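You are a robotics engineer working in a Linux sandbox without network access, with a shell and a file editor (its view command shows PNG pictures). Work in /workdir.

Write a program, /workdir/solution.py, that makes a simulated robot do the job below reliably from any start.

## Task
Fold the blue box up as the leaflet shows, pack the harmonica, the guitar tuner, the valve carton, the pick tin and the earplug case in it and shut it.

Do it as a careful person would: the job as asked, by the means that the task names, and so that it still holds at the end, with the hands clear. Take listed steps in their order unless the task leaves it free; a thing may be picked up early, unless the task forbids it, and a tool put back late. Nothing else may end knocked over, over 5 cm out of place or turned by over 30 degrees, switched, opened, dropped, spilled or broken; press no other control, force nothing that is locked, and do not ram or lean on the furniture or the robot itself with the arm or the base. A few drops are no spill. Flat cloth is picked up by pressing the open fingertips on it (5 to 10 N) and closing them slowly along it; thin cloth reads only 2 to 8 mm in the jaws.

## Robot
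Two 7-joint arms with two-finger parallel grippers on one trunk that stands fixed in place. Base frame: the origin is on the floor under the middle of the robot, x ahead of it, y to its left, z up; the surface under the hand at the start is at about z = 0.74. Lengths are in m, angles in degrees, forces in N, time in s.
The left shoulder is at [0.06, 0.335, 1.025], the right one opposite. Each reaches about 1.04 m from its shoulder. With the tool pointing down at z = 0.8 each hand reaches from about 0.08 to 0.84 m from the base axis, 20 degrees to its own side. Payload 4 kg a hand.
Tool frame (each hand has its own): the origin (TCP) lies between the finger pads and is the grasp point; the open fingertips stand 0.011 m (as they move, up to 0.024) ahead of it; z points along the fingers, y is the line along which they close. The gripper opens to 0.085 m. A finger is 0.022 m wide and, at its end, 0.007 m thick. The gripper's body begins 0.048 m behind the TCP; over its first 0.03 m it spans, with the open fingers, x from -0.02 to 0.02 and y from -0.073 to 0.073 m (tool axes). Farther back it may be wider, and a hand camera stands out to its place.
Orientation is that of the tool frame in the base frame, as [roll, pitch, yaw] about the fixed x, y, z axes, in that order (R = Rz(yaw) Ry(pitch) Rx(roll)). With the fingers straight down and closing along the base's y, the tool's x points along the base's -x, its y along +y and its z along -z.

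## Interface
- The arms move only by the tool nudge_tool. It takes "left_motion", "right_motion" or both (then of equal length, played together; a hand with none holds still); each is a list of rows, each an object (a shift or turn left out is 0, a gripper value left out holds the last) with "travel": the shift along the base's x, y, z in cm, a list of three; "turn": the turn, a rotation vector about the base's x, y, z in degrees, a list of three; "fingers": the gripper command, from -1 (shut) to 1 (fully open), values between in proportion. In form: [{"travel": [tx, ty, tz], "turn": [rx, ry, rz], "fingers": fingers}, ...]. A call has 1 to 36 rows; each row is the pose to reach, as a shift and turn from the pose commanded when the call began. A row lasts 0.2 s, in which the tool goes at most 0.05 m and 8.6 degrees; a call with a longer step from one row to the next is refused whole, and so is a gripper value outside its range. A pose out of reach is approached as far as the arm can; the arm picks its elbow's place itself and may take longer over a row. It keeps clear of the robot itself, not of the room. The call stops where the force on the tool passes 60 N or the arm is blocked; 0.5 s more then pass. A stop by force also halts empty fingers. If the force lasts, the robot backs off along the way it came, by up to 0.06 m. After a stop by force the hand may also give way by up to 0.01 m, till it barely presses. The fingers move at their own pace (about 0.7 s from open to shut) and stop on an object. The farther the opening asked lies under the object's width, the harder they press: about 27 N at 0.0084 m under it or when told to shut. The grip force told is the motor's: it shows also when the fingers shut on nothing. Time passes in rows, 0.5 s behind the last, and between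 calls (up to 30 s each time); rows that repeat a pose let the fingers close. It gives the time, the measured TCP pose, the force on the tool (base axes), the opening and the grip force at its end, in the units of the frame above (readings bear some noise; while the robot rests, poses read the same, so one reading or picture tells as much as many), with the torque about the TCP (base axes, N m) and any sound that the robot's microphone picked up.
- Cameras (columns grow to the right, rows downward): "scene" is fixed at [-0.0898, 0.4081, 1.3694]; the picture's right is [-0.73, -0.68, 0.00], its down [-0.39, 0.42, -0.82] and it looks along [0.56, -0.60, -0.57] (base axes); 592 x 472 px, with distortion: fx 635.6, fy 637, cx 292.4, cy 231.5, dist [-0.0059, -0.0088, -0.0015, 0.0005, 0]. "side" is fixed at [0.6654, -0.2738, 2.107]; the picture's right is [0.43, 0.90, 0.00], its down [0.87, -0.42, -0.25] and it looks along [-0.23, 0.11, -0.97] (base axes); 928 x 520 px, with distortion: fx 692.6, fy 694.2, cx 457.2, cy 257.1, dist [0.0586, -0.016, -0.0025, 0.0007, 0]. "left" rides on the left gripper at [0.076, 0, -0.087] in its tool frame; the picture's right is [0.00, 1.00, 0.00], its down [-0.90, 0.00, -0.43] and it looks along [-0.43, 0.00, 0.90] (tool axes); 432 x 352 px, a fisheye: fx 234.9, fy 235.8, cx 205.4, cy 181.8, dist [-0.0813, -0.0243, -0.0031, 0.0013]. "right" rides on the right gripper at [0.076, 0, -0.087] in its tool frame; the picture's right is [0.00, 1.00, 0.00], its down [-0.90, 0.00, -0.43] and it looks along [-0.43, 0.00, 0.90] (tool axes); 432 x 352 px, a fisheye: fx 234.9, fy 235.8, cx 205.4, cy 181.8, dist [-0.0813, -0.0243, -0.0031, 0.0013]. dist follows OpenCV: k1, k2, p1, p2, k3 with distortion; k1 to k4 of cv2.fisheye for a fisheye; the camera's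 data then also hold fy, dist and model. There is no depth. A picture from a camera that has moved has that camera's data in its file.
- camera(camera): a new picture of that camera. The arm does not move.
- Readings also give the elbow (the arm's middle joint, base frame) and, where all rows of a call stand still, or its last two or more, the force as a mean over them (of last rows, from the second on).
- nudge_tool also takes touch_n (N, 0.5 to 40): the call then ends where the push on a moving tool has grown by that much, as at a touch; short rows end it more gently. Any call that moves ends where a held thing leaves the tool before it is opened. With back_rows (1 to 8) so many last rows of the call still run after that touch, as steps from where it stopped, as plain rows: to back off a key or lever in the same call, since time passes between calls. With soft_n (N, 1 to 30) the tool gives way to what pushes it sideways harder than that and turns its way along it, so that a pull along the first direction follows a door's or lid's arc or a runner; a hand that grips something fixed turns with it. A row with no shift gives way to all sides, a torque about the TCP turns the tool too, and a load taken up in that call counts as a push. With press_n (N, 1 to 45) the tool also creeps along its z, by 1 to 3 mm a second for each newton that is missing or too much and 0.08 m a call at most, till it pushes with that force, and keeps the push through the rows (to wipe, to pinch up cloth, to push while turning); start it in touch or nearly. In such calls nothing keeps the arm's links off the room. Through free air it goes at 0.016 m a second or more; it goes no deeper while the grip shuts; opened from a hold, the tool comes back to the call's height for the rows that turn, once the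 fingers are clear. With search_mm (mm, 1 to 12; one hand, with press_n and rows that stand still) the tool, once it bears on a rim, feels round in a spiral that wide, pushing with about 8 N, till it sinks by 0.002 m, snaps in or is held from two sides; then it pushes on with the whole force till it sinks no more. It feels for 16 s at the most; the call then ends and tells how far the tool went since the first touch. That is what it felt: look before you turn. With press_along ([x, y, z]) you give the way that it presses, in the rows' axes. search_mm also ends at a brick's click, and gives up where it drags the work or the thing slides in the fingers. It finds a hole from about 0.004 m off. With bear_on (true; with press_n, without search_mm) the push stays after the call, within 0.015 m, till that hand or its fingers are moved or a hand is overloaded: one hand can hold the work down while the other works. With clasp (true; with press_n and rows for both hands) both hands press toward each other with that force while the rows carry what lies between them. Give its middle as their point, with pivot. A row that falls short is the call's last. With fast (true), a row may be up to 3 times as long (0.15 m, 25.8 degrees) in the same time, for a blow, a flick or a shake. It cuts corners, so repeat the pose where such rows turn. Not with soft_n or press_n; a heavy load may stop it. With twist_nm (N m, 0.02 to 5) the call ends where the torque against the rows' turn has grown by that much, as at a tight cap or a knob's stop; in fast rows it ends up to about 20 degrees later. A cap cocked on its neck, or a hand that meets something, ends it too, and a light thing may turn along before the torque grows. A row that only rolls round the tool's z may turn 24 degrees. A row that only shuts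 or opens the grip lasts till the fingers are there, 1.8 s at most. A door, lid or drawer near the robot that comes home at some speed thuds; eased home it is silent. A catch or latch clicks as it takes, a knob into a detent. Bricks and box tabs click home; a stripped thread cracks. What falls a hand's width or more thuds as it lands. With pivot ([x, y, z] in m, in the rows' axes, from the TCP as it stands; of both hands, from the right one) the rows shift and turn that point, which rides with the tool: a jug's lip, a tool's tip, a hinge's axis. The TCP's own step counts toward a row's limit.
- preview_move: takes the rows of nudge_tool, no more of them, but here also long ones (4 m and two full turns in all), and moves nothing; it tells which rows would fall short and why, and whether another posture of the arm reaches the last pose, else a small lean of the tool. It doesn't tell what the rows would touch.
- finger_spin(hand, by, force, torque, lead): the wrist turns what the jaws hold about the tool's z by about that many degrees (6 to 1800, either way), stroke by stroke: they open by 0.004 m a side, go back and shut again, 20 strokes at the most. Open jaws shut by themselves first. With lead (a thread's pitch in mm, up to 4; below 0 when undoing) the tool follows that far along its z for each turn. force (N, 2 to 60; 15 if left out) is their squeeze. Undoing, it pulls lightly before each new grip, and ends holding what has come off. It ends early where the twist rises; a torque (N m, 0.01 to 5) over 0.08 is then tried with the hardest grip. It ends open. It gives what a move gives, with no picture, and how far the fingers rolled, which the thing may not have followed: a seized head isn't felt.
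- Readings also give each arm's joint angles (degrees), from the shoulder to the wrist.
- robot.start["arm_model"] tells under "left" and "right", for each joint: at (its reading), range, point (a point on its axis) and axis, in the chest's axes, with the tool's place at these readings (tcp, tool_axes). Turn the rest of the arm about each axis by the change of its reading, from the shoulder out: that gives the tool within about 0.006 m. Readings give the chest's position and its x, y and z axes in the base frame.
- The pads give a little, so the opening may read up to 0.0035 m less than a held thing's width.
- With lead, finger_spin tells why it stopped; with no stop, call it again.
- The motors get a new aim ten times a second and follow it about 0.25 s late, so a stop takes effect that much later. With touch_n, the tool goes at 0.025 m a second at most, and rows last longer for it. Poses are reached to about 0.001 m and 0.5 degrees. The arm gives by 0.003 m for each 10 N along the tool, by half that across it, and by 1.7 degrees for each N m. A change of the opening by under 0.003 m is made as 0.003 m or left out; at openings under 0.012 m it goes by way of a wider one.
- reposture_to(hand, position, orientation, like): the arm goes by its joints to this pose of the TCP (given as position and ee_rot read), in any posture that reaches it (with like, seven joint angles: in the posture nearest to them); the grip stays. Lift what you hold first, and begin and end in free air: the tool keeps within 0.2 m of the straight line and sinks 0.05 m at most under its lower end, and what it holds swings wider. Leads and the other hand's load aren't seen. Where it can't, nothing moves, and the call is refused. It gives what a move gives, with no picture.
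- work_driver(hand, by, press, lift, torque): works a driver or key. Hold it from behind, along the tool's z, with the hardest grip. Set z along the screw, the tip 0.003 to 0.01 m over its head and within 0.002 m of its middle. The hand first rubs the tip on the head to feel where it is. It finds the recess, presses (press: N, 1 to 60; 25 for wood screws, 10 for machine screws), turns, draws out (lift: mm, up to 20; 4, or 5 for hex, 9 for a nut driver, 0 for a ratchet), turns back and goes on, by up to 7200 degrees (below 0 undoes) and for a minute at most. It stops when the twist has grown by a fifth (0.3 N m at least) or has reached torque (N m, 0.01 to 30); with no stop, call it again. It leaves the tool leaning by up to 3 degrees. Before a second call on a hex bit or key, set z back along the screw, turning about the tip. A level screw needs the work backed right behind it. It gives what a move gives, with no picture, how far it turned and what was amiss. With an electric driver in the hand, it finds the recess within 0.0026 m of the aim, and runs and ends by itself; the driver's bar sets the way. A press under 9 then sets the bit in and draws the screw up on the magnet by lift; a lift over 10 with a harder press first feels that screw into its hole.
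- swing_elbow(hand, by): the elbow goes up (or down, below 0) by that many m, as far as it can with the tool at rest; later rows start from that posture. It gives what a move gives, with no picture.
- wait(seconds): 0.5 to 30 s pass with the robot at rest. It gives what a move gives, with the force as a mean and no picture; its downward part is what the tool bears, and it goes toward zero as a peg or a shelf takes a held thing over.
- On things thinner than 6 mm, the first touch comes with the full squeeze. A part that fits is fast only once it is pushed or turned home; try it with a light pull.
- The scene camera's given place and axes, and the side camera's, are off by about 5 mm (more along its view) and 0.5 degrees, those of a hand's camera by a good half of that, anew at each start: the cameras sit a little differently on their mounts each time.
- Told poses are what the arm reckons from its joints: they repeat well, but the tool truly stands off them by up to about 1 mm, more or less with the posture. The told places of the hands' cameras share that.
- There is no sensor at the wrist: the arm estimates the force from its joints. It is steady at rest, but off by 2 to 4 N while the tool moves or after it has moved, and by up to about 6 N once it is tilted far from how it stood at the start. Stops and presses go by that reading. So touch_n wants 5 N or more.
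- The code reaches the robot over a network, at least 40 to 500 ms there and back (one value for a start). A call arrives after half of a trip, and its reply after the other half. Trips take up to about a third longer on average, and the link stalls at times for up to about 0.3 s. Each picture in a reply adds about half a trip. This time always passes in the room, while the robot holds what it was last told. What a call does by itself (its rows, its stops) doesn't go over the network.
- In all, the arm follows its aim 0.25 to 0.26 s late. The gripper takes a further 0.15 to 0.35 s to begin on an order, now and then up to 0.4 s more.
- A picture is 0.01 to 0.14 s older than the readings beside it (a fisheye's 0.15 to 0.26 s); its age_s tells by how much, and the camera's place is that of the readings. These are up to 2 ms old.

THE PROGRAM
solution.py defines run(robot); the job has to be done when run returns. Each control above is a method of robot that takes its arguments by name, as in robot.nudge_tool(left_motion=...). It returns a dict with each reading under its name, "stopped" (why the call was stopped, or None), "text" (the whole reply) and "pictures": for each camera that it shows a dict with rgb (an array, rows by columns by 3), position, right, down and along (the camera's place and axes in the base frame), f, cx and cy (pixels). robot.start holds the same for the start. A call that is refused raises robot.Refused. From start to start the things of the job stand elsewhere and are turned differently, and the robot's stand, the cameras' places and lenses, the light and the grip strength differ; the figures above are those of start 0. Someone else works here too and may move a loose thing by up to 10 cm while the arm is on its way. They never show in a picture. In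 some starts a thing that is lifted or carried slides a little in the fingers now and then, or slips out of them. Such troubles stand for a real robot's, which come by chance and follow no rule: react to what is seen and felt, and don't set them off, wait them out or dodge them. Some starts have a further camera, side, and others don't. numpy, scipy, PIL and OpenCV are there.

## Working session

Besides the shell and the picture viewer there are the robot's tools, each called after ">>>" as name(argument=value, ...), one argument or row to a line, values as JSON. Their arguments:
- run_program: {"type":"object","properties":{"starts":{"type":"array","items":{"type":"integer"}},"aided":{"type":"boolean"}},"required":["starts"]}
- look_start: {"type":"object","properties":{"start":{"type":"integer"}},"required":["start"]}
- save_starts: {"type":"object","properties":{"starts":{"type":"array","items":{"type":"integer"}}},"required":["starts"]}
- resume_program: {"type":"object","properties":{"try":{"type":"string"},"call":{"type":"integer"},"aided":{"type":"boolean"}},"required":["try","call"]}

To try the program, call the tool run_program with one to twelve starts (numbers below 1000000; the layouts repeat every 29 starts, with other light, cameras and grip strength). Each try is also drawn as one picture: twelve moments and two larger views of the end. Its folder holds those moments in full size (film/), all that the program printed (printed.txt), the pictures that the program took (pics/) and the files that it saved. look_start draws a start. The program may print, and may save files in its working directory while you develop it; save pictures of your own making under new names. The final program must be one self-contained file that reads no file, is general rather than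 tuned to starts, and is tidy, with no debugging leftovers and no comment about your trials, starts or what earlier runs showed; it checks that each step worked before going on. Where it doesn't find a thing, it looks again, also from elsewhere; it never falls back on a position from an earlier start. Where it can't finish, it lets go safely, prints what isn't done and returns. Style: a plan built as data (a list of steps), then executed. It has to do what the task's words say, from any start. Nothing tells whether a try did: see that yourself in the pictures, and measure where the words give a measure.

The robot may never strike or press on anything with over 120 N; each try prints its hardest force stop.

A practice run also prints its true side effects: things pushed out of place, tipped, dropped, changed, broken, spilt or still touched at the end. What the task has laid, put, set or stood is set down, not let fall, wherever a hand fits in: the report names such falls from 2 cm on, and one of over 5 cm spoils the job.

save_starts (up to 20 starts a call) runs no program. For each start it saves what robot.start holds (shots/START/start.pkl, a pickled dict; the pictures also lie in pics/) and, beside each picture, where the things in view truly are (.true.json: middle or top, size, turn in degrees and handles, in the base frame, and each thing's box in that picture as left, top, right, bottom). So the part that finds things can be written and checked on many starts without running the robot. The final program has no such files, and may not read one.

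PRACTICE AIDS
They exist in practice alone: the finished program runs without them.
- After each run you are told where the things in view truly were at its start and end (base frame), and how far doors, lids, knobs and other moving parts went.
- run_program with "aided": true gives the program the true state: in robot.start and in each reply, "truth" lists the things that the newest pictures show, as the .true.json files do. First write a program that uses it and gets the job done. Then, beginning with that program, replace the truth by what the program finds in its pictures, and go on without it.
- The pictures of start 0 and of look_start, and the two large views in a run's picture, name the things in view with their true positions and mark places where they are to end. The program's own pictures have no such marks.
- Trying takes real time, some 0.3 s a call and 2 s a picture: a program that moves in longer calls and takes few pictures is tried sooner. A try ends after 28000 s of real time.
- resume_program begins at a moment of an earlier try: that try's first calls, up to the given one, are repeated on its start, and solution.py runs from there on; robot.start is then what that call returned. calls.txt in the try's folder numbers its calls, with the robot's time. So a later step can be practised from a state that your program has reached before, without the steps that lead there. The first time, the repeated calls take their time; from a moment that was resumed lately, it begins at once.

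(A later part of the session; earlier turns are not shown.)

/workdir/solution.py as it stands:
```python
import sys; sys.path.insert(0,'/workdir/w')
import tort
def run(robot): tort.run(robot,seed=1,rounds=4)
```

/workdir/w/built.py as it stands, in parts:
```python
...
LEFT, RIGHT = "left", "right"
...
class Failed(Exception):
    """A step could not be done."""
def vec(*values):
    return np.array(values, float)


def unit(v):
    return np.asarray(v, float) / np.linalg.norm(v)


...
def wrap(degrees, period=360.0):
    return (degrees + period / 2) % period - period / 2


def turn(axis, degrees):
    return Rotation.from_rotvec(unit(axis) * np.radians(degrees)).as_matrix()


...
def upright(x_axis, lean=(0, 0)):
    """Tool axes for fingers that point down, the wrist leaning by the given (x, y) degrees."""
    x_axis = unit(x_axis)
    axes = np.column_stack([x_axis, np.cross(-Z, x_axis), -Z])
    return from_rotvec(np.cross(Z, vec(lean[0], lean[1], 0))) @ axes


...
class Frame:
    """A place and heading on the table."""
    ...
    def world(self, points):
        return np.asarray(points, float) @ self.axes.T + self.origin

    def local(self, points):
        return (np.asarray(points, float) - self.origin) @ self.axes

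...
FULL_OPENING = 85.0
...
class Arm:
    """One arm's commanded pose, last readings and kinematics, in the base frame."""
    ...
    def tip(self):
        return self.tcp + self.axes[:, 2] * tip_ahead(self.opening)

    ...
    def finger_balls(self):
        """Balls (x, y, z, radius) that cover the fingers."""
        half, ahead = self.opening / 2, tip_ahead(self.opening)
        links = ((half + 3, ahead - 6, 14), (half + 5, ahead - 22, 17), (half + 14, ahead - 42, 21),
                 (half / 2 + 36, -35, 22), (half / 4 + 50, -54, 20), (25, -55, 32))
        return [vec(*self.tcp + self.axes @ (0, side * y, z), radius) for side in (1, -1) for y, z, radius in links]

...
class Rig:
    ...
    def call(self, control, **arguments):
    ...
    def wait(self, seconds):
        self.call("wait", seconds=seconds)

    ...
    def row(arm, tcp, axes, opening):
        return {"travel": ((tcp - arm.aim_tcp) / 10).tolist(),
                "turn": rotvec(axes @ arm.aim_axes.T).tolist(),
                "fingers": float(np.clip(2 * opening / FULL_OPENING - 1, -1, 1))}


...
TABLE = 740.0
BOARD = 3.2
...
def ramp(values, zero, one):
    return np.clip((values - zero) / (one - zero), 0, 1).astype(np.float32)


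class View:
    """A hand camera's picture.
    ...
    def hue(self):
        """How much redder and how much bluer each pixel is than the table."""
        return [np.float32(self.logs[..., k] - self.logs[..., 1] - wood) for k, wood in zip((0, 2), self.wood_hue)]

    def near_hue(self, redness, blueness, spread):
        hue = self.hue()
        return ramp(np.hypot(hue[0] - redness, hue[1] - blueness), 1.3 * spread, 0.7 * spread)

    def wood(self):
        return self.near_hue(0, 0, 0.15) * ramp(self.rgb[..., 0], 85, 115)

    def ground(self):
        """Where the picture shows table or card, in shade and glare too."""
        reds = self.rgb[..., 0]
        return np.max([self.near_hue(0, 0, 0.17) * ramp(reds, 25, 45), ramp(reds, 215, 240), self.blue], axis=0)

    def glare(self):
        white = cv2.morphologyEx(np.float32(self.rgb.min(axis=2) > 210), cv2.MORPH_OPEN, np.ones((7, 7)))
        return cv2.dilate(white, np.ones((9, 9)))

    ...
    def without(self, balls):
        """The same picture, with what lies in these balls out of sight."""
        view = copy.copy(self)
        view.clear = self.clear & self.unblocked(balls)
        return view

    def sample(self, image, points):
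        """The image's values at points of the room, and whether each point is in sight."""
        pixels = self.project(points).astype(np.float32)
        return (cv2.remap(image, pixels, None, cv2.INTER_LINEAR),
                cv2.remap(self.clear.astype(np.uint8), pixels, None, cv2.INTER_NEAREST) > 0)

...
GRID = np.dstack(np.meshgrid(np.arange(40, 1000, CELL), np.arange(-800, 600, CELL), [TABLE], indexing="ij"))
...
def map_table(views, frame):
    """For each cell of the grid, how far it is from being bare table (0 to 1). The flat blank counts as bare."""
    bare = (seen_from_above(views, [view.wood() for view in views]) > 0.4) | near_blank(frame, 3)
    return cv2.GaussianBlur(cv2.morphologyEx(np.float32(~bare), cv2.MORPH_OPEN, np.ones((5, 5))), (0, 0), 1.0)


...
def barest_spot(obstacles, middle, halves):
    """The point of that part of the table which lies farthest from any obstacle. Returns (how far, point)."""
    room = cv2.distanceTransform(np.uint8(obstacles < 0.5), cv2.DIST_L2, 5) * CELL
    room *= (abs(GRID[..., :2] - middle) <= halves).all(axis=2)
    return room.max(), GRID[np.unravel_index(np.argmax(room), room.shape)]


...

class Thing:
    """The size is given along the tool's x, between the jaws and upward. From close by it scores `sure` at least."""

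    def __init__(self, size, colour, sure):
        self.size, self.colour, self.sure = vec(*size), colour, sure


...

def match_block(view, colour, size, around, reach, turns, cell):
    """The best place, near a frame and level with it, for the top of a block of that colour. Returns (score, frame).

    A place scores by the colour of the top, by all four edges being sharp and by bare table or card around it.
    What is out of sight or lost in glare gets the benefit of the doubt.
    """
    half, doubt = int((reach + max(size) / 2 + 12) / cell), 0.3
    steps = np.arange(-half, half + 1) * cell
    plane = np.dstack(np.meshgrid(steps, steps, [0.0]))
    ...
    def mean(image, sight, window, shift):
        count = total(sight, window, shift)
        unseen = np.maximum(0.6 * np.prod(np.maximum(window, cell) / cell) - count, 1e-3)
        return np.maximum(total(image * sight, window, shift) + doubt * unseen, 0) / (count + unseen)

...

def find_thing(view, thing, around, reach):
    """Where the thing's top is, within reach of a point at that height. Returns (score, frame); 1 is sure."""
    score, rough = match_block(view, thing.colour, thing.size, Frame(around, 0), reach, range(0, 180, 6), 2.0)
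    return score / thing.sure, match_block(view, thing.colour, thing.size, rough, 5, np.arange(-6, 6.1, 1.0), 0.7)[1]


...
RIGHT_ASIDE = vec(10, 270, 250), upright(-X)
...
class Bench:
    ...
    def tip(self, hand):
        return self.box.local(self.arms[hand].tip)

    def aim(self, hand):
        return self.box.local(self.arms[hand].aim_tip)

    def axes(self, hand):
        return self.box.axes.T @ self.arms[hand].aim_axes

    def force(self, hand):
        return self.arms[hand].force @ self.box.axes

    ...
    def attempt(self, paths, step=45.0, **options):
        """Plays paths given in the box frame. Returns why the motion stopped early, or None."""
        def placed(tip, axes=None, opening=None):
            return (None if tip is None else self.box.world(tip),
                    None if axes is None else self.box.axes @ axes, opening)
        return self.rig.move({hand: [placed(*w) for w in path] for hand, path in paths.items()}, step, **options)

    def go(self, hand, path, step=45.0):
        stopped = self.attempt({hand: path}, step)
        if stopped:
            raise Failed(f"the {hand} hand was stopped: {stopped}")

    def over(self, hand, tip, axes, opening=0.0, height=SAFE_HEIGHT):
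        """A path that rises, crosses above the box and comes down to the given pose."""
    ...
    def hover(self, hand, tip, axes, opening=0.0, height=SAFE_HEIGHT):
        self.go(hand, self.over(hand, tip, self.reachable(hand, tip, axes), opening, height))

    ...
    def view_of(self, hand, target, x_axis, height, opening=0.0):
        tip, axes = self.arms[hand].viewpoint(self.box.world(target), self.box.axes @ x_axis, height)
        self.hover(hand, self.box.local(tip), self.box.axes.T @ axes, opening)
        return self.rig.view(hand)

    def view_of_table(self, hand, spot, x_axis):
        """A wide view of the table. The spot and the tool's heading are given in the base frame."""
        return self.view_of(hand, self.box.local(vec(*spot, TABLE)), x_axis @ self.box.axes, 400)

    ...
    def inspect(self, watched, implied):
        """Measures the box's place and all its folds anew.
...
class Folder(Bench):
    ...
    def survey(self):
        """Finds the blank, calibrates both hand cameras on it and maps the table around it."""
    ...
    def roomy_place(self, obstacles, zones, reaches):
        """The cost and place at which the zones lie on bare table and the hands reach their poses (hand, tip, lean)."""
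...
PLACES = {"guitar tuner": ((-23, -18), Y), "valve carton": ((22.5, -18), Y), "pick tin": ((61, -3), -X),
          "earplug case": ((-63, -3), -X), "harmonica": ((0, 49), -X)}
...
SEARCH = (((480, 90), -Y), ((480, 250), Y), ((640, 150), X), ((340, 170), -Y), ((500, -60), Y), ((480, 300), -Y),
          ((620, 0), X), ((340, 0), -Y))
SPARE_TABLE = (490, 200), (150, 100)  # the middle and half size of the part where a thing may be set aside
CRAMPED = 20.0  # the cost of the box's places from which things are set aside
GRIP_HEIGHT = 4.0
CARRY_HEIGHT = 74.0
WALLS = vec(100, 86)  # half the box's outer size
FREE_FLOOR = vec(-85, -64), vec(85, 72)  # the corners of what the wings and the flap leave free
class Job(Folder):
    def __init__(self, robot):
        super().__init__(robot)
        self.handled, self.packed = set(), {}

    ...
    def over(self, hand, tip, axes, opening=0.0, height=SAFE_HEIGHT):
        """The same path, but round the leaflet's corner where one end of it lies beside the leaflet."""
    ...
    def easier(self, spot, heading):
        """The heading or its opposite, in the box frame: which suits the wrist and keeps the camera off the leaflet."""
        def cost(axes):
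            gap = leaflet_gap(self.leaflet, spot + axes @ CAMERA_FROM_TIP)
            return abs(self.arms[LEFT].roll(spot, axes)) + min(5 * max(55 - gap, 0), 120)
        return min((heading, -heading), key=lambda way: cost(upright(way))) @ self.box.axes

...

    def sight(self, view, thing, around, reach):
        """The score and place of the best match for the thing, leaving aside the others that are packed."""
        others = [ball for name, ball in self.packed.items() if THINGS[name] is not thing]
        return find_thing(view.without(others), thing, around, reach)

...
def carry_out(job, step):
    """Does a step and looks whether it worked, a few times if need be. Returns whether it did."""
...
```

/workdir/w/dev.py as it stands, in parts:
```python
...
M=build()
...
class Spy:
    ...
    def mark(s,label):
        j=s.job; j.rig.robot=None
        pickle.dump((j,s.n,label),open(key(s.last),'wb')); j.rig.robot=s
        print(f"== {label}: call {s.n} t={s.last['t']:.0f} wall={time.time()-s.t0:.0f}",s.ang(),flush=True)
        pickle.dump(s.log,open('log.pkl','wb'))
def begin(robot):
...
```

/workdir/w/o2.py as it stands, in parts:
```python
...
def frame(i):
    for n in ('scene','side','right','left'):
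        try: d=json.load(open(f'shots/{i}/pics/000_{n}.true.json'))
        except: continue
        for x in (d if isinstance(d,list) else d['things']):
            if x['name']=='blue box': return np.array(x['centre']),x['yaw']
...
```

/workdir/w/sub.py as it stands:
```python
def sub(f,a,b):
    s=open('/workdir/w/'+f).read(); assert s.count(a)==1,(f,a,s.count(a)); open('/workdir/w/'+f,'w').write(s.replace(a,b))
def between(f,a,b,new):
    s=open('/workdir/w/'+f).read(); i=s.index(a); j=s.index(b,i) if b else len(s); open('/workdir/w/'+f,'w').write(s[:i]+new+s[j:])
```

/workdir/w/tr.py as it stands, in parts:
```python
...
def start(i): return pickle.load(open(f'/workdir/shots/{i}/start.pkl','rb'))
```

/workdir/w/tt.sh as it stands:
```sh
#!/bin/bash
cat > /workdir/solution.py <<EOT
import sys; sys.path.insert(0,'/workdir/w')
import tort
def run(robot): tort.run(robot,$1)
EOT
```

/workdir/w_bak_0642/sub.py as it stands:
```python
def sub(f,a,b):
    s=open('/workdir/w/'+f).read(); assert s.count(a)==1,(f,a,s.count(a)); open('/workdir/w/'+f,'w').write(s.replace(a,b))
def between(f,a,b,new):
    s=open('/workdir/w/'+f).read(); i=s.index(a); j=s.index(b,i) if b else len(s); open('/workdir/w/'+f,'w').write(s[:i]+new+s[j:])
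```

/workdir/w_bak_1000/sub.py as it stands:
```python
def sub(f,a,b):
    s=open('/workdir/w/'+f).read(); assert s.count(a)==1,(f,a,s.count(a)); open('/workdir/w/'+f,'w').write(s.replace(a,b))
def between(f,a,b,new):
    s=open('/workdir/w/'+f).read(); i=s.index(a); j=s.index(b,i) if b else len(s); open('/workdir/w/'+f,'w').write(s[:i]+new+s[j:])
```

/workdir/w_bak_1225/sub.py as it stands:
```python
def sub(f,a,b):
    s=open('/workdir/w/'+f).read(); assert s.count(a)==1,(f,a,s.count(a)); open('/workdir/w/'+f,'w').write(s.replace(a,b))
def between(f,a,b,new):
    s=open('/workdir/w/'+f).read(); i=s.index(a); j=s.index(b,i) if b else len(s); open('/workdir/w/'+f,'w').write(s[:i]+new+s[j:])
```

View /workdir/w/a.png

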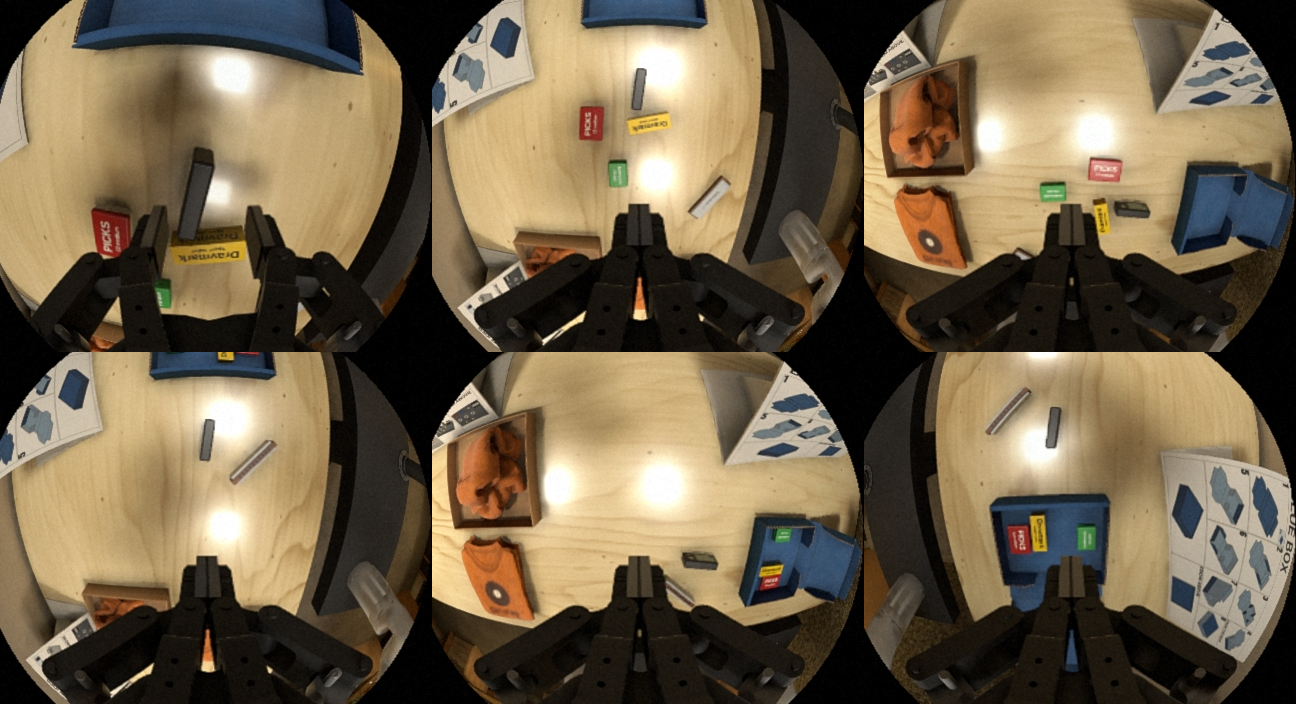

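```bash
cd /workdir/w; cat > t54.py <<'E'
from dev import *
from M import *
import json
from PIL import Image
ST=pickle.load(open('/workdir/shots/1/start.pkl','rb'))
def load(f,hue,opening=0.):
    c=json.load(open(f[:-4]+'.json')); c['rgb']=np.array(Image.open(f).convert('RGB'))
    cam=np.column_stack([c[k] for k in('right','down','along')]); tool=np.array([[0,1,0],[-.9,0,-.43],[-.43,0,.9]]).T
    a=Arm(LEFT,ST); a.axes=cam@np.linalg.inv(tool); a.tcp=vec(*c['position'])*1000-a.axes@(76,0,-87); a.opening=opening
    return View(c,np.zeros(7),hue,a.finger_balls())
if __name__=='__main__':
    f=max(glob.glob('states/1552.*'),key=os.path.getmtime); j=pickle.load(open(f,'rb'))[0]; hue=j.rig.wood_hues[LEFT]
    P='/workdir/runs/089_start212/pics/'
    T={'tuner':((70,17,36),vec(477,27,776)),'harm':((97,19,27),vec(400,63,767))}
    for n in (903,906,909,913,916,919,922,925):
        v=load(P+f'{n}_left.png',hue); s=f'{n} '
        for k,(size,p) in T.items():
            h=[v.sample(x,p[None,None])[0].item() for x in v.hue()]
            s+=f'| {k} hue{np.round(h,2).tolist()} '
            for col in (grey,lambda v:1-v.ground()):
                sc,fr=find_thing(v,Thing(size,col,1),p,300); s+=f'{sc:.2f}@{np.linalg.norm(fr.origin-p):.0f} '
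        print(s)
    im=Image.open(P+'916_left.png').crop((100,20,200,110)).resize((700,630),Image.BICUBIC); im.save('a.png')
E
python t54.py
```

```text
903 | tuner hue[-0.12, 0.3] 0.82@3 0.69@3 | harm hue[0.02, 0.19] 0.38@91 0.29@90 
906 | tuner hue[0.05, 0.12] 0.14@92 0.13@92 | harm hue[-0.07, 0.22] 0.17@11 0.15@7 
909 | tuner hue[-0.06, 0.21] 0.75@7 0.61@7 | harm hue[0.16, 0.02] 0.14@76 0.65@240 
913 | tuner hue[-0.11, 0.28] 0.78@2 0.59@2 | harm hue[0.05, 0.21] 0.16@2 0.19@2 
916 | tuner hue[-0.13, 0.27] 0.81@2 0.74@181 | harm hue[0.02, 0.19] 0.37@87 0.52@210 
919 | tuner hue[0.0, 0.0] 0.17@85 0.19@85 | harm hue[0.06, 0.18] 0.12@287 0.15@173 
922 | tuner hue[-0.09, 0.29] 0.15@4 0.67@180 | harm hue[0.15, 0.04] 0.12@90 0.53@250 
925 | tuner hue[-0.09, 0.31] 0.74@4 0.86@187 | harm hue[0.06, 0.15] 0.18@3 0.54@213 
```

View /workdir/w/a.png

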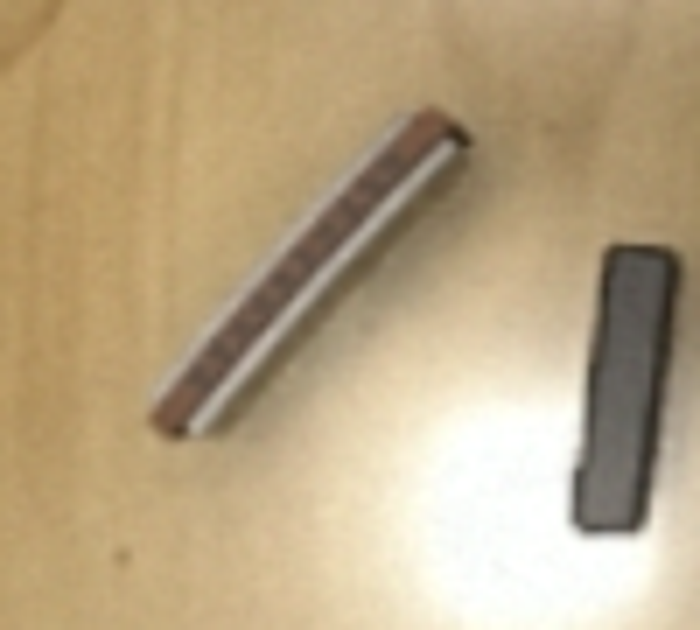

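```bash
cd /workdir/w; cat > t55.py <<'E'
from t54 import *
f=max(glob.glob('states/1552.*'),key=os.path.getmtime); j=pickle.load(open(f,'rb'))[0]; hue=j.rig.wood_hues[LEFT]
P='/workdir/runs/089_start212/pics/'; p=vec(400,63,767)
def comb(v):
    r,b=v.hue(); return ramp(r,-0.05,0.05)*ramp(b,0.03,0.12)
for n in (903,906,913,916,925):
    v=load(P+f'{n}_left.png',hue); s=f'{n} '
    for size in ((97,9,27),(97,12,27),(97,22,27)):
        for col in (comb,lambda v:1-v.ground()):
            sc,fr=find_thing(v,Thing(size,col,1),p,300); s+=f'{sc:.2f}@{np.linalg.norm(fr.origin-p):.0f} '
        s+='| '
    print(s)
v=load(P+'916_left.png',hue); F=find_thing(v,Thing((97,9,27),comb,1),p,20)[1]
pts=F.world(np.dstack(np.meshgrid(np.arange(-30,31,5.),np.arange(-16,17,2.),[0.])))
np.set_printoptions(precision=2)
for im in (*v.hue(),v.rgb[...,0],v.ground()): print(v.sample(np.float32(im),pts)[0].mean(1))
E
python t55.py
```

```text
903 0.33@2 0.38@4 | 0.25@4 0.35@5 | 0.11@226 0.19@88 | 
906 0.23@6 0.27@19 | 0.19@8 0.26@8 | 0.11@2 0.14@5 | 
913 0.29@4 0.26@1 | 0.18@4 0.25@1 | 0.13@239 0.19@239 | 
916 0.41@251 0.44@212 | 0.43@212 0.48@211 | 0.42@212 0.55@209 | 
925 0.37@3 0.45@216 | 0.29@219 0.49@212 | 0.27@219 0.54@213 | 
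[-0.05 -0.02 -0.02 -0.05 -0.09 -0.09 -0.03  0.02  0.03  0.04 -0.   -0.06 -0.07 -0.05 -0.03 -0.03 -0.02]
[0.11 0.07 0.06 0.15 0.24 0.26 0.22 0.19 0.19 0.18 0.2  0.24 0.21 0.14 0.08 0.05 0.04]
[141.52 120.65 107.7  116.63 159.02 166.43 121.53 100.89 104.77 106.47 124.51 164.51 176.82 176.14 180.18 182.67 184.53]
[0.89 1.   1.   0.62 0.22 0.23 0.19 0.27 0.31 0.34 0.2  0.15 0.2  0.67 0.99 1.   1.  ]
```

```bash
cd /workdir/w; python - <<'E'
from sub import sub,between
between('m3_things.py','class Thing:','def match_block','''def brown(view):
    return view.near_hue(0.06, 0.18, 0.14)


class Stance:
    """A way in which a thing lies. From close by, its top scores `sure` at least.

    The size is given along the tool's x, between the jaws and upward. A pale rim along the top is left out of it.
    """

    def __init__(self, size, colour, sure, rim=0):
        self.size, self.colour, self.sure, self.seen_size = vec(*size), colour, sure, vec(*size) - Y * 2 * rim


# thing: how it lies on its face, and on its side
THINGS = {"guitar tuner": (Stance((70, 36, 17), grey, 0.5), Stance((70, 17, 36), grey, 0.5)),
          "valve carton": (Stance((70, 25, 25), yellow, 0.27),),
          "pick tin": (Stance((41, 59, 18), red, 0.4), Stance((18, 59, 41), red, 0.4)),
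          "earplug case": (Stance((34, 48, 19), green, 0.4), Stance((19, 48, 34), green, 0.4)),
          "harmonica": (Stance((97, 27, 19), grey, 0.35), Stance((97, 19, 27), brown, 0.28, rim=5))}


class Top(Frame):
    """The upper face of a thing of that size."""

    def __init__(self, frame, size):
        super().__init__(frame.origin, frame.yaw)
        self.size, self.foot = size, frame.origin - Z * size[2]


''')
between('m3_things.py','def find_thing',None,'''def find_thing(view, stance, foot, reach):
    """Where a thing lies so, within reach of a point on the level that bears it. Returns (score, top); 1 is sure."""
    colour, size = stance.colour, stance.seen_size
    score, rough = match_block(view, colour, size, Frame(foot + Z * size[2], 0), reach, range(0, 180, 6), 2.0)
    fine = match_block(view, colour, size, rough, 5, np.arange(-6, 6.1, 1.0), 0.7)[1]
    return score / stance.sure, Top(fine, stance.size)
''')
sub('m6_pack.py','self.handled, self.packed = set(), {}','self.handled, self.upset, self.packed = set(), set(), {}')
between('m6_pack.py','    def sight(self',None,'''    def sight(self, view, name, foot, reach):
        """The score and top of the best match for the thing, leaving aside the others that are packed."""
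        view = view.without([ball for other, ball in self.packed.items() if other != name])
        stances = THINGS[name] if name in self.upset else THINGS[name][:1]
        return max((find_thing(view, stance, foot, reach) for stance in stances), key=lambda match: match[0])

    def look_closely(self, name, top):
        """The thing's top as seen from right above, or None. Each look puts the lamps' glare elsewhere."""
        for axis, aside in ((0, 0), (1, 0), (0, -70), (1, -70)):
            heading = self.easier(top.origin, top.axes[:, axis])
            view = self.view_of(LEFT, self.box.local(top.origin + X * aside), heading, 230, FULL_OPENING)
            score, seen = self.sight(view, name, top.foot, 120)
            if score > 1 and np.linalg.norm(seen.foot - top.foot) < 40:
                return seen
            if score > 0.6:
                top = seen
            elif aside:
                break
        return None

    def search(self, name):
        """Looks over the table until the thing is seen."""
        for spot, heading in SEARCH:
            view = self.view_of_table(LEFT, spot, heading)
            for _ in range(2):
                score, candidate = self.sight(view, name, vec(*spot, TABLE), 300)
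                if score < 0.6:
                    break
                top = self.look_closely(name, candidate)
                if top:
                    return top
                view = view.without([vec(*candidate.origin, 35)])
        self.upset.add(name)
        raise Failed(f"the {name} is not in sight")

    def is_inside(self, top):
        return (abs(self.box.local(top.origin)[:2]) < WALLS).all()

    def find_inside(self, name):
        """The thing's top if the last pictures show it in the box. It lies at the level on which both agree best."""
        def agreement(matches):
            (first, here), (second, there) = matches
            return first + second - min(np.linalg.norm(here.foot - there.foot) / 10, 2.5)
        middles = [self.box.world(Z * (BOARD + level)) for level in (0, 10, 20)]
        levels = [[self.sight(view, name, middle, 100) for view in self.views] for middle in middles]
        score, top = max(max(levels, key=agreement), key=lambda match: match[0])
        return top if score > 0.8 and self.is_inside(top) else None

    def extent(self, top, halves):
        """How far a rectangle that is turned like the top reaches along the box's x and y."""
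        return np.abs(self.box.axes.T @ top.axes)[:2, :2] @ halves

    def way_to_free_floor(self, top, room=(0, 0)):
        """The shift that takes a thing in the box out of the lid's way, with room toward the sides and the front."""
        middle, halves = self.box.local(top.origin)[:2], self.extent(top, top.size[:2] / 2)
        room = np.maximum(room, halves)
        return vec(*np.clip(middle, FREE_FLOOR[0] + room, FREE_FLOOR[1] - (room[0], halves[1])) - middle, 0)

    def way_off_walls(self, top):
        """The shift that the thing needs for the gripper to fit between it and the walls of the box."""
        middle, span = self.box.local(top.origin), self.extent(top, (16, top.size[1] / 2 + 42))
        if self.is_inside(top):
            return self.way_to_free_floor(top, span - 11)
        return -Y * max(middle[1] + WALLS[1] + span[1], 0) * (abs(middle[0]) < WALLS[0] + span[0])

    def way_to_bare_table(self, top):
        """Looks at a thing that is hemmed in. Returns the shift that leaves the most room around it."""
        view = self.view_of(LEFT, self.box.local(top.origin), self.easier(top.origin, top.axes[:, 0]), 260)
        bare, halves = np.maximum(view.wood(), view.glare()), top.size[:2] / 2 + (6, 24)
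        around = top.world(np.dstack(np.meshgrid(*np.linspace(-halves, halves, 21).T, -top.size[2])))
        return max((turn(Z, angle) @ X * 45 for angle in range(0, 360, 30)),
                   key=lambda shift: np.prod(view.sample(bare, around + self.box.axes @ shift), axis=0).mean())

    def is_packed(self, name):
        """Whether the hand has left the thing in the box, and the last pictures show it off the walls."""
        top = self.find_inside(name) if name in self.handled else None
        if top and np.linalg.norm(self.way_to_free_floor(top)) < 5:
            self.packed[name] = vec(*top.origin, min(THINGS[name][0].size[:2]) / 2 + 4)
        return name in self.packed

    # -- moving things

    def draw(self, top, shift):
        """Draws a thing along with the shut fingers pressed on its top: slowly and leaning back, or it would tip."""
        spot, way, height = self.box.local(top.origin)[:2], unit(shift)[:2], max(top.size[2] + 9, 34)
        axes = upright(self.easier(top.origin, self.box.axes @ shift), -3 * way)
        self.hover(LEFT, vec(*spot + 8 * way, height + 22), axes)
        self.attempt({LEFT: [(vec(*spot + way, height),), (vec(*spot + way, 10),)]}, step=4, touch_n=7)
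        self.go(LEFT, [(self.aim(LEFT) - Z * 1.5,), (self.aim(LEFT) - Z * 1.5 + shift,)], step=3)
        self.go(LEFT, [(self.tip(LEFT) + Z * 30,)], step=15)

    def hover_over(self, name, top):
        """Brings the open fingers over the thing, which may be moved meanwhile. Returns its top as last seen."""
        missed = False
        for _ in range(5):
            middle, shift = self.box.local(top.origin), self.way_off_walls(top)
            if shift.any():
                shift += unit(shift) * 8
                self.draw(top, shift)
                seen = Top(Frame(self.box.world(middle + shift), top.yaw), top.size)
            else:
                self.hover(LEFT, middle + Z * 45, upright(self.easier(top.origin, top.axes[:, 0])), FULL_OPENING)
                score, seen = self.sight(self.rig.view(LEFT), name, top.foot, 120)
                if score < 0.6:
                    seen = top
                if np.linalg.norm(seen.origin - top.origin) < 6 and (score > 0.6 or missed):
                    return top
                missed = score < 0.6
            top = self.look_closely(name, seen) or self.search(name)
        raise Failed("the fingers do not get over it")

    def take(self, top):
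        """Grips the thing under the open fingers. Returns the pose of the grip."""
        middle, axes, width = self.box.local(top.origin), self.axes(LEFT), top.size[1]
        grip = vec(*middle[:2], GRIP_HEIGHT + BOARD * self.is_inside(top))
        self.go(LEFT, [(middle + Z * 25, None, width + 14)] * 2 + [(middle + Z * 12,)], step=20)
        blocked = self.attempt({LEFT: [(grip,)]}, step=5, touch_n=8)
        if self.tip(LEFT)[2] > grip[2] + 6 and not self.is_inside(top):
            self.draw(top, self.way_to_bare_table(top))
            raise Failed("the fingers met something on the way down")
        if blocked:
            self.go(LEFT, [(self.tip(LEFT) + Z * 2,)])
        self.go(LEFT, [(None, None, width - 9)] * 4)
        if not self.holds(width):
            raise Failed("it is not in the fingers")
        return grip, axes

    def holds(self, width):
        return -5 < self.arms[LEFT].opening - width < 4

    def carry(self, grip, axes):
        self.go(LEFT, [(self.aim(LEFT) + Z * 8,)], step=4)
        self.go(LEFT, self.over(LEFT, vec(*grip[:2], CARRY_HEIGHT), axes, None, CARRY_HEIGHT), step=20)

    def set_down(self, width, grip):
        self.go(LEFT, [(grip + Z * 34,)], step=12)
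        self.attempt({LEFT: [(grip - Z * 2,)]}, step=4, touch_n=6)
        self.go(LEFT, [(None, None, width + 7)] * 3)
        self.go(LEFT, [(vec(*grip[:2], CARRY_HEIGHT),)], step=15)

    def transfer(self, name, top, goal, heading):
        """Takes the thing to the goal, or back to where it was if the hand is stopped on the way."""
        source = None
        try:
            top = self.hover_over(name, top)
            source = self.take(top)
            self.carry(goal, upright(heading))
            if not self.holds(top.size[1]):
                raise Failed("it has slipped out of the fingers")
        except Failed:
            self.upset.add(name)
            if source and self.holds(top.size[1]):
                self.carry(*source)
                self.set_down(top.size[1], source[0])
            raise
        self.set_down(top.size[1], goal)

    def set_aside(self, name, top):
        """Moves the thing to a bare spot on the left. Returns whether there was one."""
        views = [self.view_of_table(LEFT, *where) for where in SEARCH[:2]]
        room, spot = barest_spot(map_table(views, self.box), *SPARE_TABLE)
        if room > 65:
            self.transfer(name, top, self.box.local(spot) + Z * GRIP_HEIGHT, self.easier(spot, X))
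        return room > 65

    def clear_table(self, *rooms):
        """Surveys the table, and sets aside any of the things that leaves the box too little room for these stages."""
        def cramp(obstacles):
            return sum(self.roomy_place(obstacles, *room)[0] for room in rooms)

        def off(top):
            return (abs(top.local(GRID)[..., :2]) > top.size[:2] / 2 + 22).any(axis=2)
        self.survey()
        for _ in THINGS:
            present = cramp(self.obstacles)
            if present < CRAMPED:
                return
            tops = {name: self.search(name) for name in THINGS}
            eased, name = min((cramp(self.obstacles * off(top)), name) for name, top in tops.items())
            if eased > present - CRAMPED / 3 or not self.set_aside(name, tops[name]):
                return
            self.survey()

    def pack(self, name):
        (spot, heading), stray = PLACES[name], self.find_inside(name)
        if stray:
            self.handled.add(name)
        self.hover(RIGHT, *RIGHT_ASIDE, height=160)
        self.transfer(name, stray or self.search(name), vec(*spot, BOARD + GRIP_HEIGHT), heading)
        self.handled.add(name)

    def clear_walls(self):
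        """Draws inward whatever has come to lie where the wings or the flap must go."""
        for name in THINGS:
            top = self.find_inside(name)
            shift = self.way_to_free_floor(top) if top else np.zeros(3)
            if shift.any():
                self.hover(RIGHT, *RIGHT_ASIDE, height=160)
                self.draw(top, shift + unit(shift) * 5)
''')
E
python -c "import dev"; awk 'length>120' built.py
cat > tort.py <<'E'
"""drops things at random rows of the carry, or lays them on their sides, and logs whether the program recovers"""
import sys,traceback; sys.path.insert(0,'/workdir/w')
from dev import *
import dev
def run(robot,seed=0,modes=('side',),late=0.0,names=None):
    out=open('log.txt','w')
    def log(*a,**k): k.pop('flush',0); print(*a,file=out,flush=True,**k)
    dev.print=log; M.print=log; M.TRIES=4
    s,j,label=begin(robot); s.verbose=False; rng=np.random.default_rng(seed); L=M.LEFT; a=j.arms[L]
    if not hasattr(j,'upset'): j.upset=set()
    if isinstance(label,tuple): j.upset|={label[1]}
    j.inspect({},{})
    def true(n):
        t=s.T[n]; return f"{j.box.local(np.array(t['centre'])*1000).round().astype(int)} yaw{M.wrap(t['yaw']-j.box.yaw,180):.0f} tilt{t['tilt']:.0f}"
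    todo=[None]; carry=M.Job.carry; now=[None]; homes={}
    def dropping(self,grip,axes):
        mode,todo[0]=todo[0],None
        if not mode: return carry(self,grip,axes)
        homes.setdefault(now[0],(self.tip(L),self.axes(L))); w=a.opening+8; k=0
        self.go(L,[(self.aim(L)+M.Z*8,)],step=4)
        if mode=='drop':
            path=self.over(L,M.vec(*grip[:2],M.CARRY_HEIGHT),axes,None,M.CARRY_HEIGHT)
            rows=self.rig.rows(L,[(self.box.world(w[0]),self.box.axes@w[1] if len(w)>1 else None) for w in path],20.)
            k=int(rng.uniform(max(2,late*len(rows)),len(rows)))
            rows=[(t,x,o if i<k else w) for i,(t,x,o) in enumerate(rows[:k+3])][:36]
            self.rig.call('nudge_tool',left_motion=[self.rig.row(a,*r) for r in rows]); a.aim_tcp,a.aim_axes,a.aim_opening=a.tcp,a.axes,w
        else:
            size=M.THINGS[now[0]][0].size; sign=1 if mode=='side' else -1
            base=M.upright(M.Y*sign) if size[0]<size[1] else M.upright(M.X*sign)
            p=M.vec(rng.uniform(-20,60),-170,0); self.go(L,self.over(L,p+M.Z*70,base,None,70))
            if size[0]<size[1] and sign>0: base=M.upright(-M.Y); self.go(L,self.over(L,p+M.Z*70,base,None,70))
            self.go(L,[(p+M.Z*42,M.turn(M.X,68)@base)]); self.go(L,[(None,None,w+6)]*4); self.rig.wait(1); self.go(L,[(p+M.Z*130,),(p+M.Z*130,base)])
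        self.rig.wait(1); self.rig.view(L); log('!! dropped',now[0],mode,k,'call',s.n,true(now[0]))
        v,j.views=j.views,[]; s.mark(('drop',now[0])); j.views=v
        a.opening=200.
        raise M.Failed('on purpose')
    M.Job.carry=dropping
    sight=M.Job.sight
    def sighted(self,view,name,foot,reach):
        sc,f=sight(self,view,name,foot,reach); e=np.linalg.norm((f.origin-np.array(s.T[name]['centre'])*1000)[:2]) if name in s.T else -1
        if name in self.upset: log(f"## {reach}{'s' if f.size[2]>25 else 'f'}:{sc:.2f}@{e:.0f}")
        return sc,f
    M.Job.sight=sighted
    lost=set()
    try:
        for r,mode in enumerate(modes):
            for st in M.PLAN:
                n=st.packs
                if not n or n in lost or n in j.packed or names and n not in names: continue
                now[0]=n; todo[0]=mode; log('--',r,n)
                ok=M.carry_out(j,st); log('!! ->','ok' if ok else 'LOST',true(n),'call',s.n)
                if not ok: lost.add(n)
            if r==len(modes)-1 or lost: break
            j.upset=set(M.THINGS)
            for n in list(j.packed)[::-1]:
                if s.T[n]['tilt'] not in (0,180) and 20<s.T[n]['tilt']<160 and n!='valve carton': continue
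                j.packed.pop(n,None); j.handled.discard(n); j.hover(M.RIGHT,*M.RIGHT_ASIDE,height=160)
                for _ in range(3):
                    try: j.transfer(n,j.find_inside(n) or j.search(n),M.vec(*homes[n][0][:2],M.GRIP_HEIGHT),homes[n][1][:,0]); break
                    except M.Failed as e: log('!! unpack',n,e); j.inspect({},{}); j.hover(M.RIGHT,*M.RIGHT_ASIDE,height=160)
            j.upset=set(); j.inspect({},{})
    except Exception: log('!!',traceback.format_exc())
E
cat > tl.sh <<'E'
#!/bin/bash
d=/workdir/runs/${1:-$(ls /workdir/runs | tail -1)}; grep -E '^(##|!!|pack|Trace|  File|[A-Za-z]*Error)' $d/log.txt | grep -v "on purpose; it is not" | awk '/^##/{printf "%s ",$2;next}{print ""; print}' | grep . | cut -c1-${2:-260}
E
chmod +x tl.sh; ./tt.sh "seed=1,modes=('side',),names=('guitar tuner','pick tin','earplug case','harmonica')"
```

```text
(no output)
```

>>> resume_program(
  try="077_start212",
  call=351,
  aided=true,
)

```text
start 212: the program ran to its end; ended at 909 s after 31 calls; force stops 0; side effects: guitar tuner was let fall 4 cm into its place; picture: runs/090_start212/film.png
truly, at the start (base frame, m): blue box middle [0.423, -0.178, 0.741], turned 154.0 degrees; harmonica middle [0.334, 0.234, 0.749], turned 53.0 degrees; blue box inside top [0.422, -0.179, 0.743], turned 154.0 degrees; guitar tuner middle [0.436, 0.252, 0.748], turned 101.0 degrees; valve carton middle [0.459, 0.087, 0.752], turned 12.0 degrees; pick tin middle [0.557, 0.087, 0.749], turned -94.0 degrees; earplug case middle [0.513, 0.181, 0.749], turned 91.0 degrees; orange t-shirt middle [0.665, 0.445, 0.778], its own corners (two of the hem, then the upper outer ends) [[0.653, 0.426, 0.745], [0.662, 0.477, 0.746], [0.635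, 0.533, 0.745], [0.726, 0.395, 0.745]], the middle of its top edge [0.658, 0.47, 0.813], 18% lying open; blue box left side middle [0.534, -0.231, 0.741], turned to 0.0 degrees (shut 90.0, open 0.0); blue box left front ear middle [0.58, -0.134, 0.741], turned to -0.0 degrees (shut 90.0, open 0.0); folded orange t-shirt middle [0.413, 0.49, 0.771], turned -89.0 degrees; blue box front wall middle [0.47, -0.08, 0.741], turned to -0.0 degrees (shut 90.0, open 0.0); card tray middle [0.665, 0.455, 0.762], turned -90.0 degrees; blue box wall top middle [0.483, -0.053, 0.741], turned to -0.0 degrees (shut 90.0, open 0.0); folded orange t-shirt middle [0.423, 0.495, 0.75], turned -91.0 degrees; blue box left back ear middle [0.488, -0.328, 0.741], turned to 0.0 degrees (shut 90.0, open 0.0)
truly, at the end (base frame, m): blue box middle [0.47, -0.175, 0.741], turned -179.0 degrees; harmonica middle [0.334, 0.234, 0.749], turned 53.0 degrees; blue box inside top [0.47, -0.176, 0.743], turned -179.0 degrees; guitar tuner middle [0.445, -0.02, 0.748], turned 1.0 degrees; valve carton middle [0.459, 0.091, 0.752], turned 12.0 degrees; pick tin middle [0.557, 0.087, 0.749], turned -94.0 degrees; earplug case middle [0.513, 0.181, 0.749], turned 91.0 degrees; blue box lid flap middle [0.475, -0.421, 0.89], turned to 46.0 degrees (shut 90.0, open 0.0); blue box wall top middle [0.468, -0.096, 0.794], turned to 92.1 degrees (shut 90.0, open 0.0); blue box front wall middle [0.468, -0.093, 0.768], turned to 89.5 degrees (shut 90.0, open 0.0); blue box inner wall middle [0.468, -0.1, 0.768], turned to 87.1 degrees (shut 90.0, open 0.0); blue box left front ear middle [0.535, -0.095, 0.768], turned to 89.6 degrees (shut 90.0, open 0.0); blue box lid middle [0.474, -0.359, 0.821], turned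 to 0.1 degrees (shut 90.0, open 0.0); blue box right lid wing middle [0.385, -0.351, 0.839], turned to 99.7 degrees (shut 90.0, open 0.0); blue box right side middle [0.373, -0.177, 0.768], turned to 89.7 degrees (shut 90.0, open 0.0); blue box left lid wing middle [0.563, -0.347, 0.839], turned to 97.8 degrees (shut 90.0, open 0.0)
truly, parts that move: blue box left side turns from 90 (shut) to 0 (open) degrees: 0 at the start, 0 to 89.7 on the way, 89.7 at the end; blue box left front ear turns from 90 (shut) to 0 (open) degrees: -0 at the start, -0 to 89.6 on the way, 89.6 at the end; blue box front wall turns from 90 (shut) to 0 (open) degrees: -0 at the start, -0 to 89.5 on the way, 89.5 at the end; blue box wall top turns from 90 (shut) to 0 (open) degrees: -0 at the start, -0 to 92.1 on the way, 92.1 at the end; blue box left back ear turns from 90 (shut) to 0 (open) degrees: 0 at the start, 0 to 87.2 on the way, 87.2 at the end; blue box right lid wing turns from 90 (shut) to 0 (open) degrees: 99.7 at the start, 99.7 to 99.7 on the way, 99.7 at the end; blue box lid turns from 90 (shut) to 0 (open) degrees: 0.1 at the start, 0.1 to 0.1 on the way, 0.1 at the end; blue box lid flap turns from 90 (shut) to 0 (open) degrees: 46 at the start, 46 to 46 on the way, 46 at the end
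/workdir/w/built.py:103: RuntimeWarning: invalid value encountered in sqrt
  return np.sqrt(57.5 ** 2 - (opening / 2 - 5.6) ** 2) - 33.0
  r = _umath_linalg.det(a, signature=signature)
```

```bash
cd /workdir/w; ./tl.sh
```

```text
!! dropped guitar tuner side 0 call 382 [  21 -155    8] yaw-0 tilt0
!! Traceback (most recent call last):
  File "/workdir/w/tort.py", line 51, in run
  File "/workdir/w/built.py", line 1664, in carry_out
  File "/workdir/w/built.py", line 991, in inspect
  File "/workdir/w/built.py", line 969, in stand_back
  File "/workdir/w/built.py", line 930, in attempt
  File "/workdir/w/built.py", line 301, in move
  File "/workdir/w/built.py", line 278, in rows
  File "/workdir/w/built.py", line 47, in rotvec
  File "scipy/spatial/transform/_rotation.pyx", line 1159, in scipy.spatial.transform._rotation.Rotation.from_matrix
```

```bash
cd /workdir/w; python - <<'E'
from sub import sub,between
between('tort.py',"        else:\n            size=","        self.rig.wait(1); self.rig.view(L); log('!! dropped'","""        else:
            n=now[0]; size=M.THINGS[n][0].size; base=M.upright(-M.Y); p=M.vec(rng.uniform(-10,50),-165,0)
            if size[0]>size[1]: base=M.upright(M.X*(1 if self.force(L)[0]>99 else -1))
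            carry(self,p,base); self.set_down(size[1],p+M.Z*4); wide=max(size[:2]); base=M.upright(-M.Y); sign=1 if mode=='side' else -1
            c=p+M.Z*size[2]/2; tilt=M.turn(M.X,38*sign)@base
            self.go(L,self.over(L,c-tilt[:,2]*40,tilt,85.,70)+[(c+tilt[:,2]*2+M.Z*3,)]); self.go(L,[(None,None,wide-9)]*5)
            tilt2=M.turn(M.X,-42*sign)@base; c2=p+M.Z*(min(size[:2])/2+4)
            self.go(L,[(c+M.Z*40,),(c+M.Z*40,tilt2),(c2+M.Z*3,)],step=15); self.go(L,[(None,None,85.)]*5); self.go(L,[(c2+M.Z*90,),(c2+M.Z*120,base)])
""")
sub('tort.py',"        a.opening=200.\n","        self.go(L,[(None,None,0.)]*4)\n")
sub('tort.py',"if isinstance(label,tuple): j.upset|={label[1]}","if isinstance(label,tuple): j.upset|={label[1],'guitar tuner'}")
E
./tt.sh "seed=1,modes=('side',),names=('guitar tuner','pick tin','earplug case')"
```

```text
(no output)
```

>>> resume_program(
  try="077_start212",
  call=351,
  aided=true,
)

```text
start 212: the program ran to its end; ended at 1527 s after 318 calls; force stops 0; side effects: none; picture: runs/091_start212/film.png
truly, at the start (base frame, m): blue box middle [0.423, -0.178, 0.741], turned 154.0 degrees; harmonica middle [0.334, 0.234, 0.749], turned 53.0 degrees; blue box inside top [0.422, -0.179, 0.743], turned 154.0 degrees; guitar tuner middle [0.436, 0.252, 0.748], turned 101.0 degrees; valve carton middle [0.459, 0.087, 0.752], turned 12.0 degrees; pick tin middle [0.557, 0.087, 0.749], turned -94.0 degrees; earplug case middle [0.513, 0.181, 0.749], turned 91.0 degrees; orange t-shirt middle [0.665, 0.445, 0.778], its own corners (two of the hem, then the upper outer ends) [[0.653, 0.426, 0.745], [0.662, 0.477, 0.746], [0.635, 0.533, 0.745], [0.726, 0.395, 0.745]], the middle of its top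 edge [0.658, 0.47, 0.813], 18% lying open; blue box left side middle [0.534, -0.231, 0.741], turned to 0.0 degrees (shut 90.0, open 0.0); blue box left front ear middle [0.58, -0.134, 0.741], turned to -0.0 degrees (shut 90.0, open 0.0); folded orange t-shirt middle [0.413, 0.49, 0.771], turned -89.0 degrees; blue box front wall middle [0.47, -0.08, 0.741], turned to -0.0 degrees (shut 90.0, open 0.0); card tray middle [0.665, 0.455, 0.762], turned -90.0 degrees; blue box wall top middle [0.483, -0.053, 0.741], turned to -0.0 degrees (shut 90.0, open 0.0); folded orange t-shirt middle [0.423, 0.495, 0.75], turned -91.0 degrees; blue box left back ear middle [0.488, -0.328, 0.741], turned to 0.0 degrees (shut 90.0, open 0.0)
truly, at the end (base frame, m): blue box middle [0.47, -0.175, 0.741], turned -179.0 degrees; harmonica middle [0.334, 0.234, 0.749], turned 53.0 degrees; blue box inside top [0.47, -0.176, 0.743], turned -179.0 degrees; guitar tuner middle [0.493, -0.155, 0.751], turned 92.0 degrees; valve carton middle [0.459, 0.087, 0.752], turned 12.0 degrees; pick tin middle [0.369, -0.03, 0.749], turned 33.0 degrees; earplug case middle [0.534, -0.169, 0.752], turned -89.0 degrees; blue box wall top middle [0.468, -0.096, 0.794], turned to 92.1 degrees (shut 90.0, open 0.0); blue box lid flap middle [0.475, -0.421, 0.89], turned to 46.0 degrees (shut 90.0, open 0.0); blue box right lid wing middle [0.385, -0.351, 0.839], turned to 99.7 degrees (shut 90.0, open 0.0); blue box lid middle [0.474, -0.359, 0.821], turned to 0.1 degrees (shut 90.0, open 0.0); blue box left lid wing middle [0.563, -0.347, 0.839], turned to 97.8 degrees (shut 90.0, open 0.0); blue box front wall middle [0.468, -0.093, 0.768], turned to 89.5 degrees (shut 90.0, open 0.0); blue box inner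 wall middle [0.468, -0.1, 0.768], turned to 87.1 degrees (shut 90.0, open 0.0); blue box right back ear middle [0.404, -0.256, 0.768], turned to 86.9 degrees (shut 90.0, open 0.0); blue box left back ear middle [0.539, -0.253, 0.768], turned to 87.2 degrees (shut 90.0, open 0.0)
truly, parts that move: blue box left side turns from 90 (shut) to 0 (open) degrees: 0 at the start, 0 to 89.7 on the way, 89.7 at the end; blue box left front ear turns from 90 (shut) to 0 (open) degrees: -0 at the start, -0 to -0 on the way, -0 at the end; blue box front wall turns from 90 (shut) to 0 (open) degrees: -0 at the start, -0 to 89.5 on the way, 89.5 at the end; blue box wall top turns from 90 (shut) to 0 (open) degrees: -0 at the start, -0 to 92.1 on the way, 92.1 at the end; blue box left back ear turns from 90 (shut) to 0 (open) degrees: 0 at the start, 0 to 87.2 on the way, 87.2 at the end; blue box right lid wing turns from 90 (shut) to 0 (open) degrees: 99.7 at the start, 99.7 to 99.7 on the way, 99.7 at the end; blue box lid turns from 90 (shut) to 0 (open) degrees: 0.1 at the start, 0.1 to 0.1 on the way, 0.1 at the end; blue box lid flap turns from 90 (shut) to 0 (open) degrees: 46 at the start, 46 to 46 on the way, 46 at the end
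```

```bash
cd /workdir/w; ./tl.sh; ./tt.sh "seed=1,modes=(None,)"
```

```text
!! dropped guitar tuner side 0 call 388 [  19 -135    8] yaw3 tilt180
100s:0.09@156 100s:0.13@62 100s:0.10@228 100s:0.20@34 100s:0.13@222 100s:0.24@96 300f:1.64@1 120f:1.36@1 120f:1.59@1 120f:0.93@2 100f:1.30@3 100f:1.62@3 100f:1.14@11 100f:1.39@5 100f:0.81@19 100f:1.09@7 
!! -> ok [-24 -19  11] yaw-89 tilt180 call 427
!! dropped pick tin side 0 call 455 [  45 -121    9] yaw23 tilt180
100f:0.39@126 100s:0.36@125 100f:0.39@120 100s:0.38@129 100s:0.36@93 100s:0.35@133 300f:0.87@3 120f:0.32@3 120s:0.39@109 120f:0.31@116 300s:0.25@98 300s:0.20@143 300s:0.21@245 300s:0.31@295 300f:0.92@3 120f:0.46@3 120s:0.40@109 120f:0.33@117 300f:0.31@126 300f
pack the pick tin: the pick tin is not in sight; it is not seen in its place
100f:0.43@124 100f:0.36@122 100f:0.37@119 100s:0.36@129 100s:0.40@93 100f:0.34@129 300f:0.92@2 120f:0.42@2 120s:0.37@109 120f:0.33@116 300s:0.23@107 300s:0.18@143 300f:0.21@160 300s:0.30@295 300f:0.98@3 120f:0.36@1 120s:0.41@108 120f:0.33@116 300f:0.26@126 300
pack the pick tin: the pick tin is not in sight; it is not seen in its place
100f:0.41@126 100s:0.34@125 100f:0.37@120 100s:0.36@129 100s:0.36@93 100s:0.34@133 300f:0.91@2 120f:0.41@3 120s:0.37@109 120f:0.33@117 300s:0.24@107 300s:0.20@142 300f:0.21@161 300s:0.31@295 300f:1.00@3 120f:0.41@3 120s:0.41@108 120f:0.32@117 300f:0.24@118 300
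pack the pick tin: the pick tin is not in sight; it is not seen in its place
!! -> LOST [  45 -121    9] yaw23 tilt180 call 609
!! dropped earplug case side 0 call 637 [  -8 -150    9] yaw1 tilt180
100s:0.27@115 100f:0.33@141 100f:0.30@122 100f:0.32@142 100f:0.28@112 100f:0.31@144 300f:2.10@1 120f:2.28@1 120f:2.11@1 100f:2.06@2 100f:2.18@1 100f:1.94@10 100f:2.16@2 100f:1.66@19 100f:1.97@4 
!! -> ok [-65  -4  12] yaw90 tilt180 call 669
```

```bash
cd /workdir/runs/091_start212; python - <<'E'
import glob,os
from PIL import Image
cams=[int(l.split()[0]) for l in open('calls.txt') if l.split()[3]=='camera' and int(l.split()[0])>351]
fs=sorted(f for f in glob.glob('pics/*.png') if not os.path.basename(f).startswith('000')); fs=fs[-len(cams):]
sel=[f for n,f in zip(cams,fs) if n>=455][:7]; print(sel); sel=[sel[k] for k in (0,3,4,5)]
W=Image.new('RGB',(432*2,352*2))
for k,f in enumerate(sel): W.paste(Image.open(f),(432*(k%2),352*(k//2)))
W.save('/workdir/w/a.png')
E
```

```text
['pics/508_left.png', 'pics/513_left.png', 'pics/515_right.png', 'pics/519_left.png', 'pics/522_left.png', 'pics/525_left.png', 'pics/528_left.png']
```

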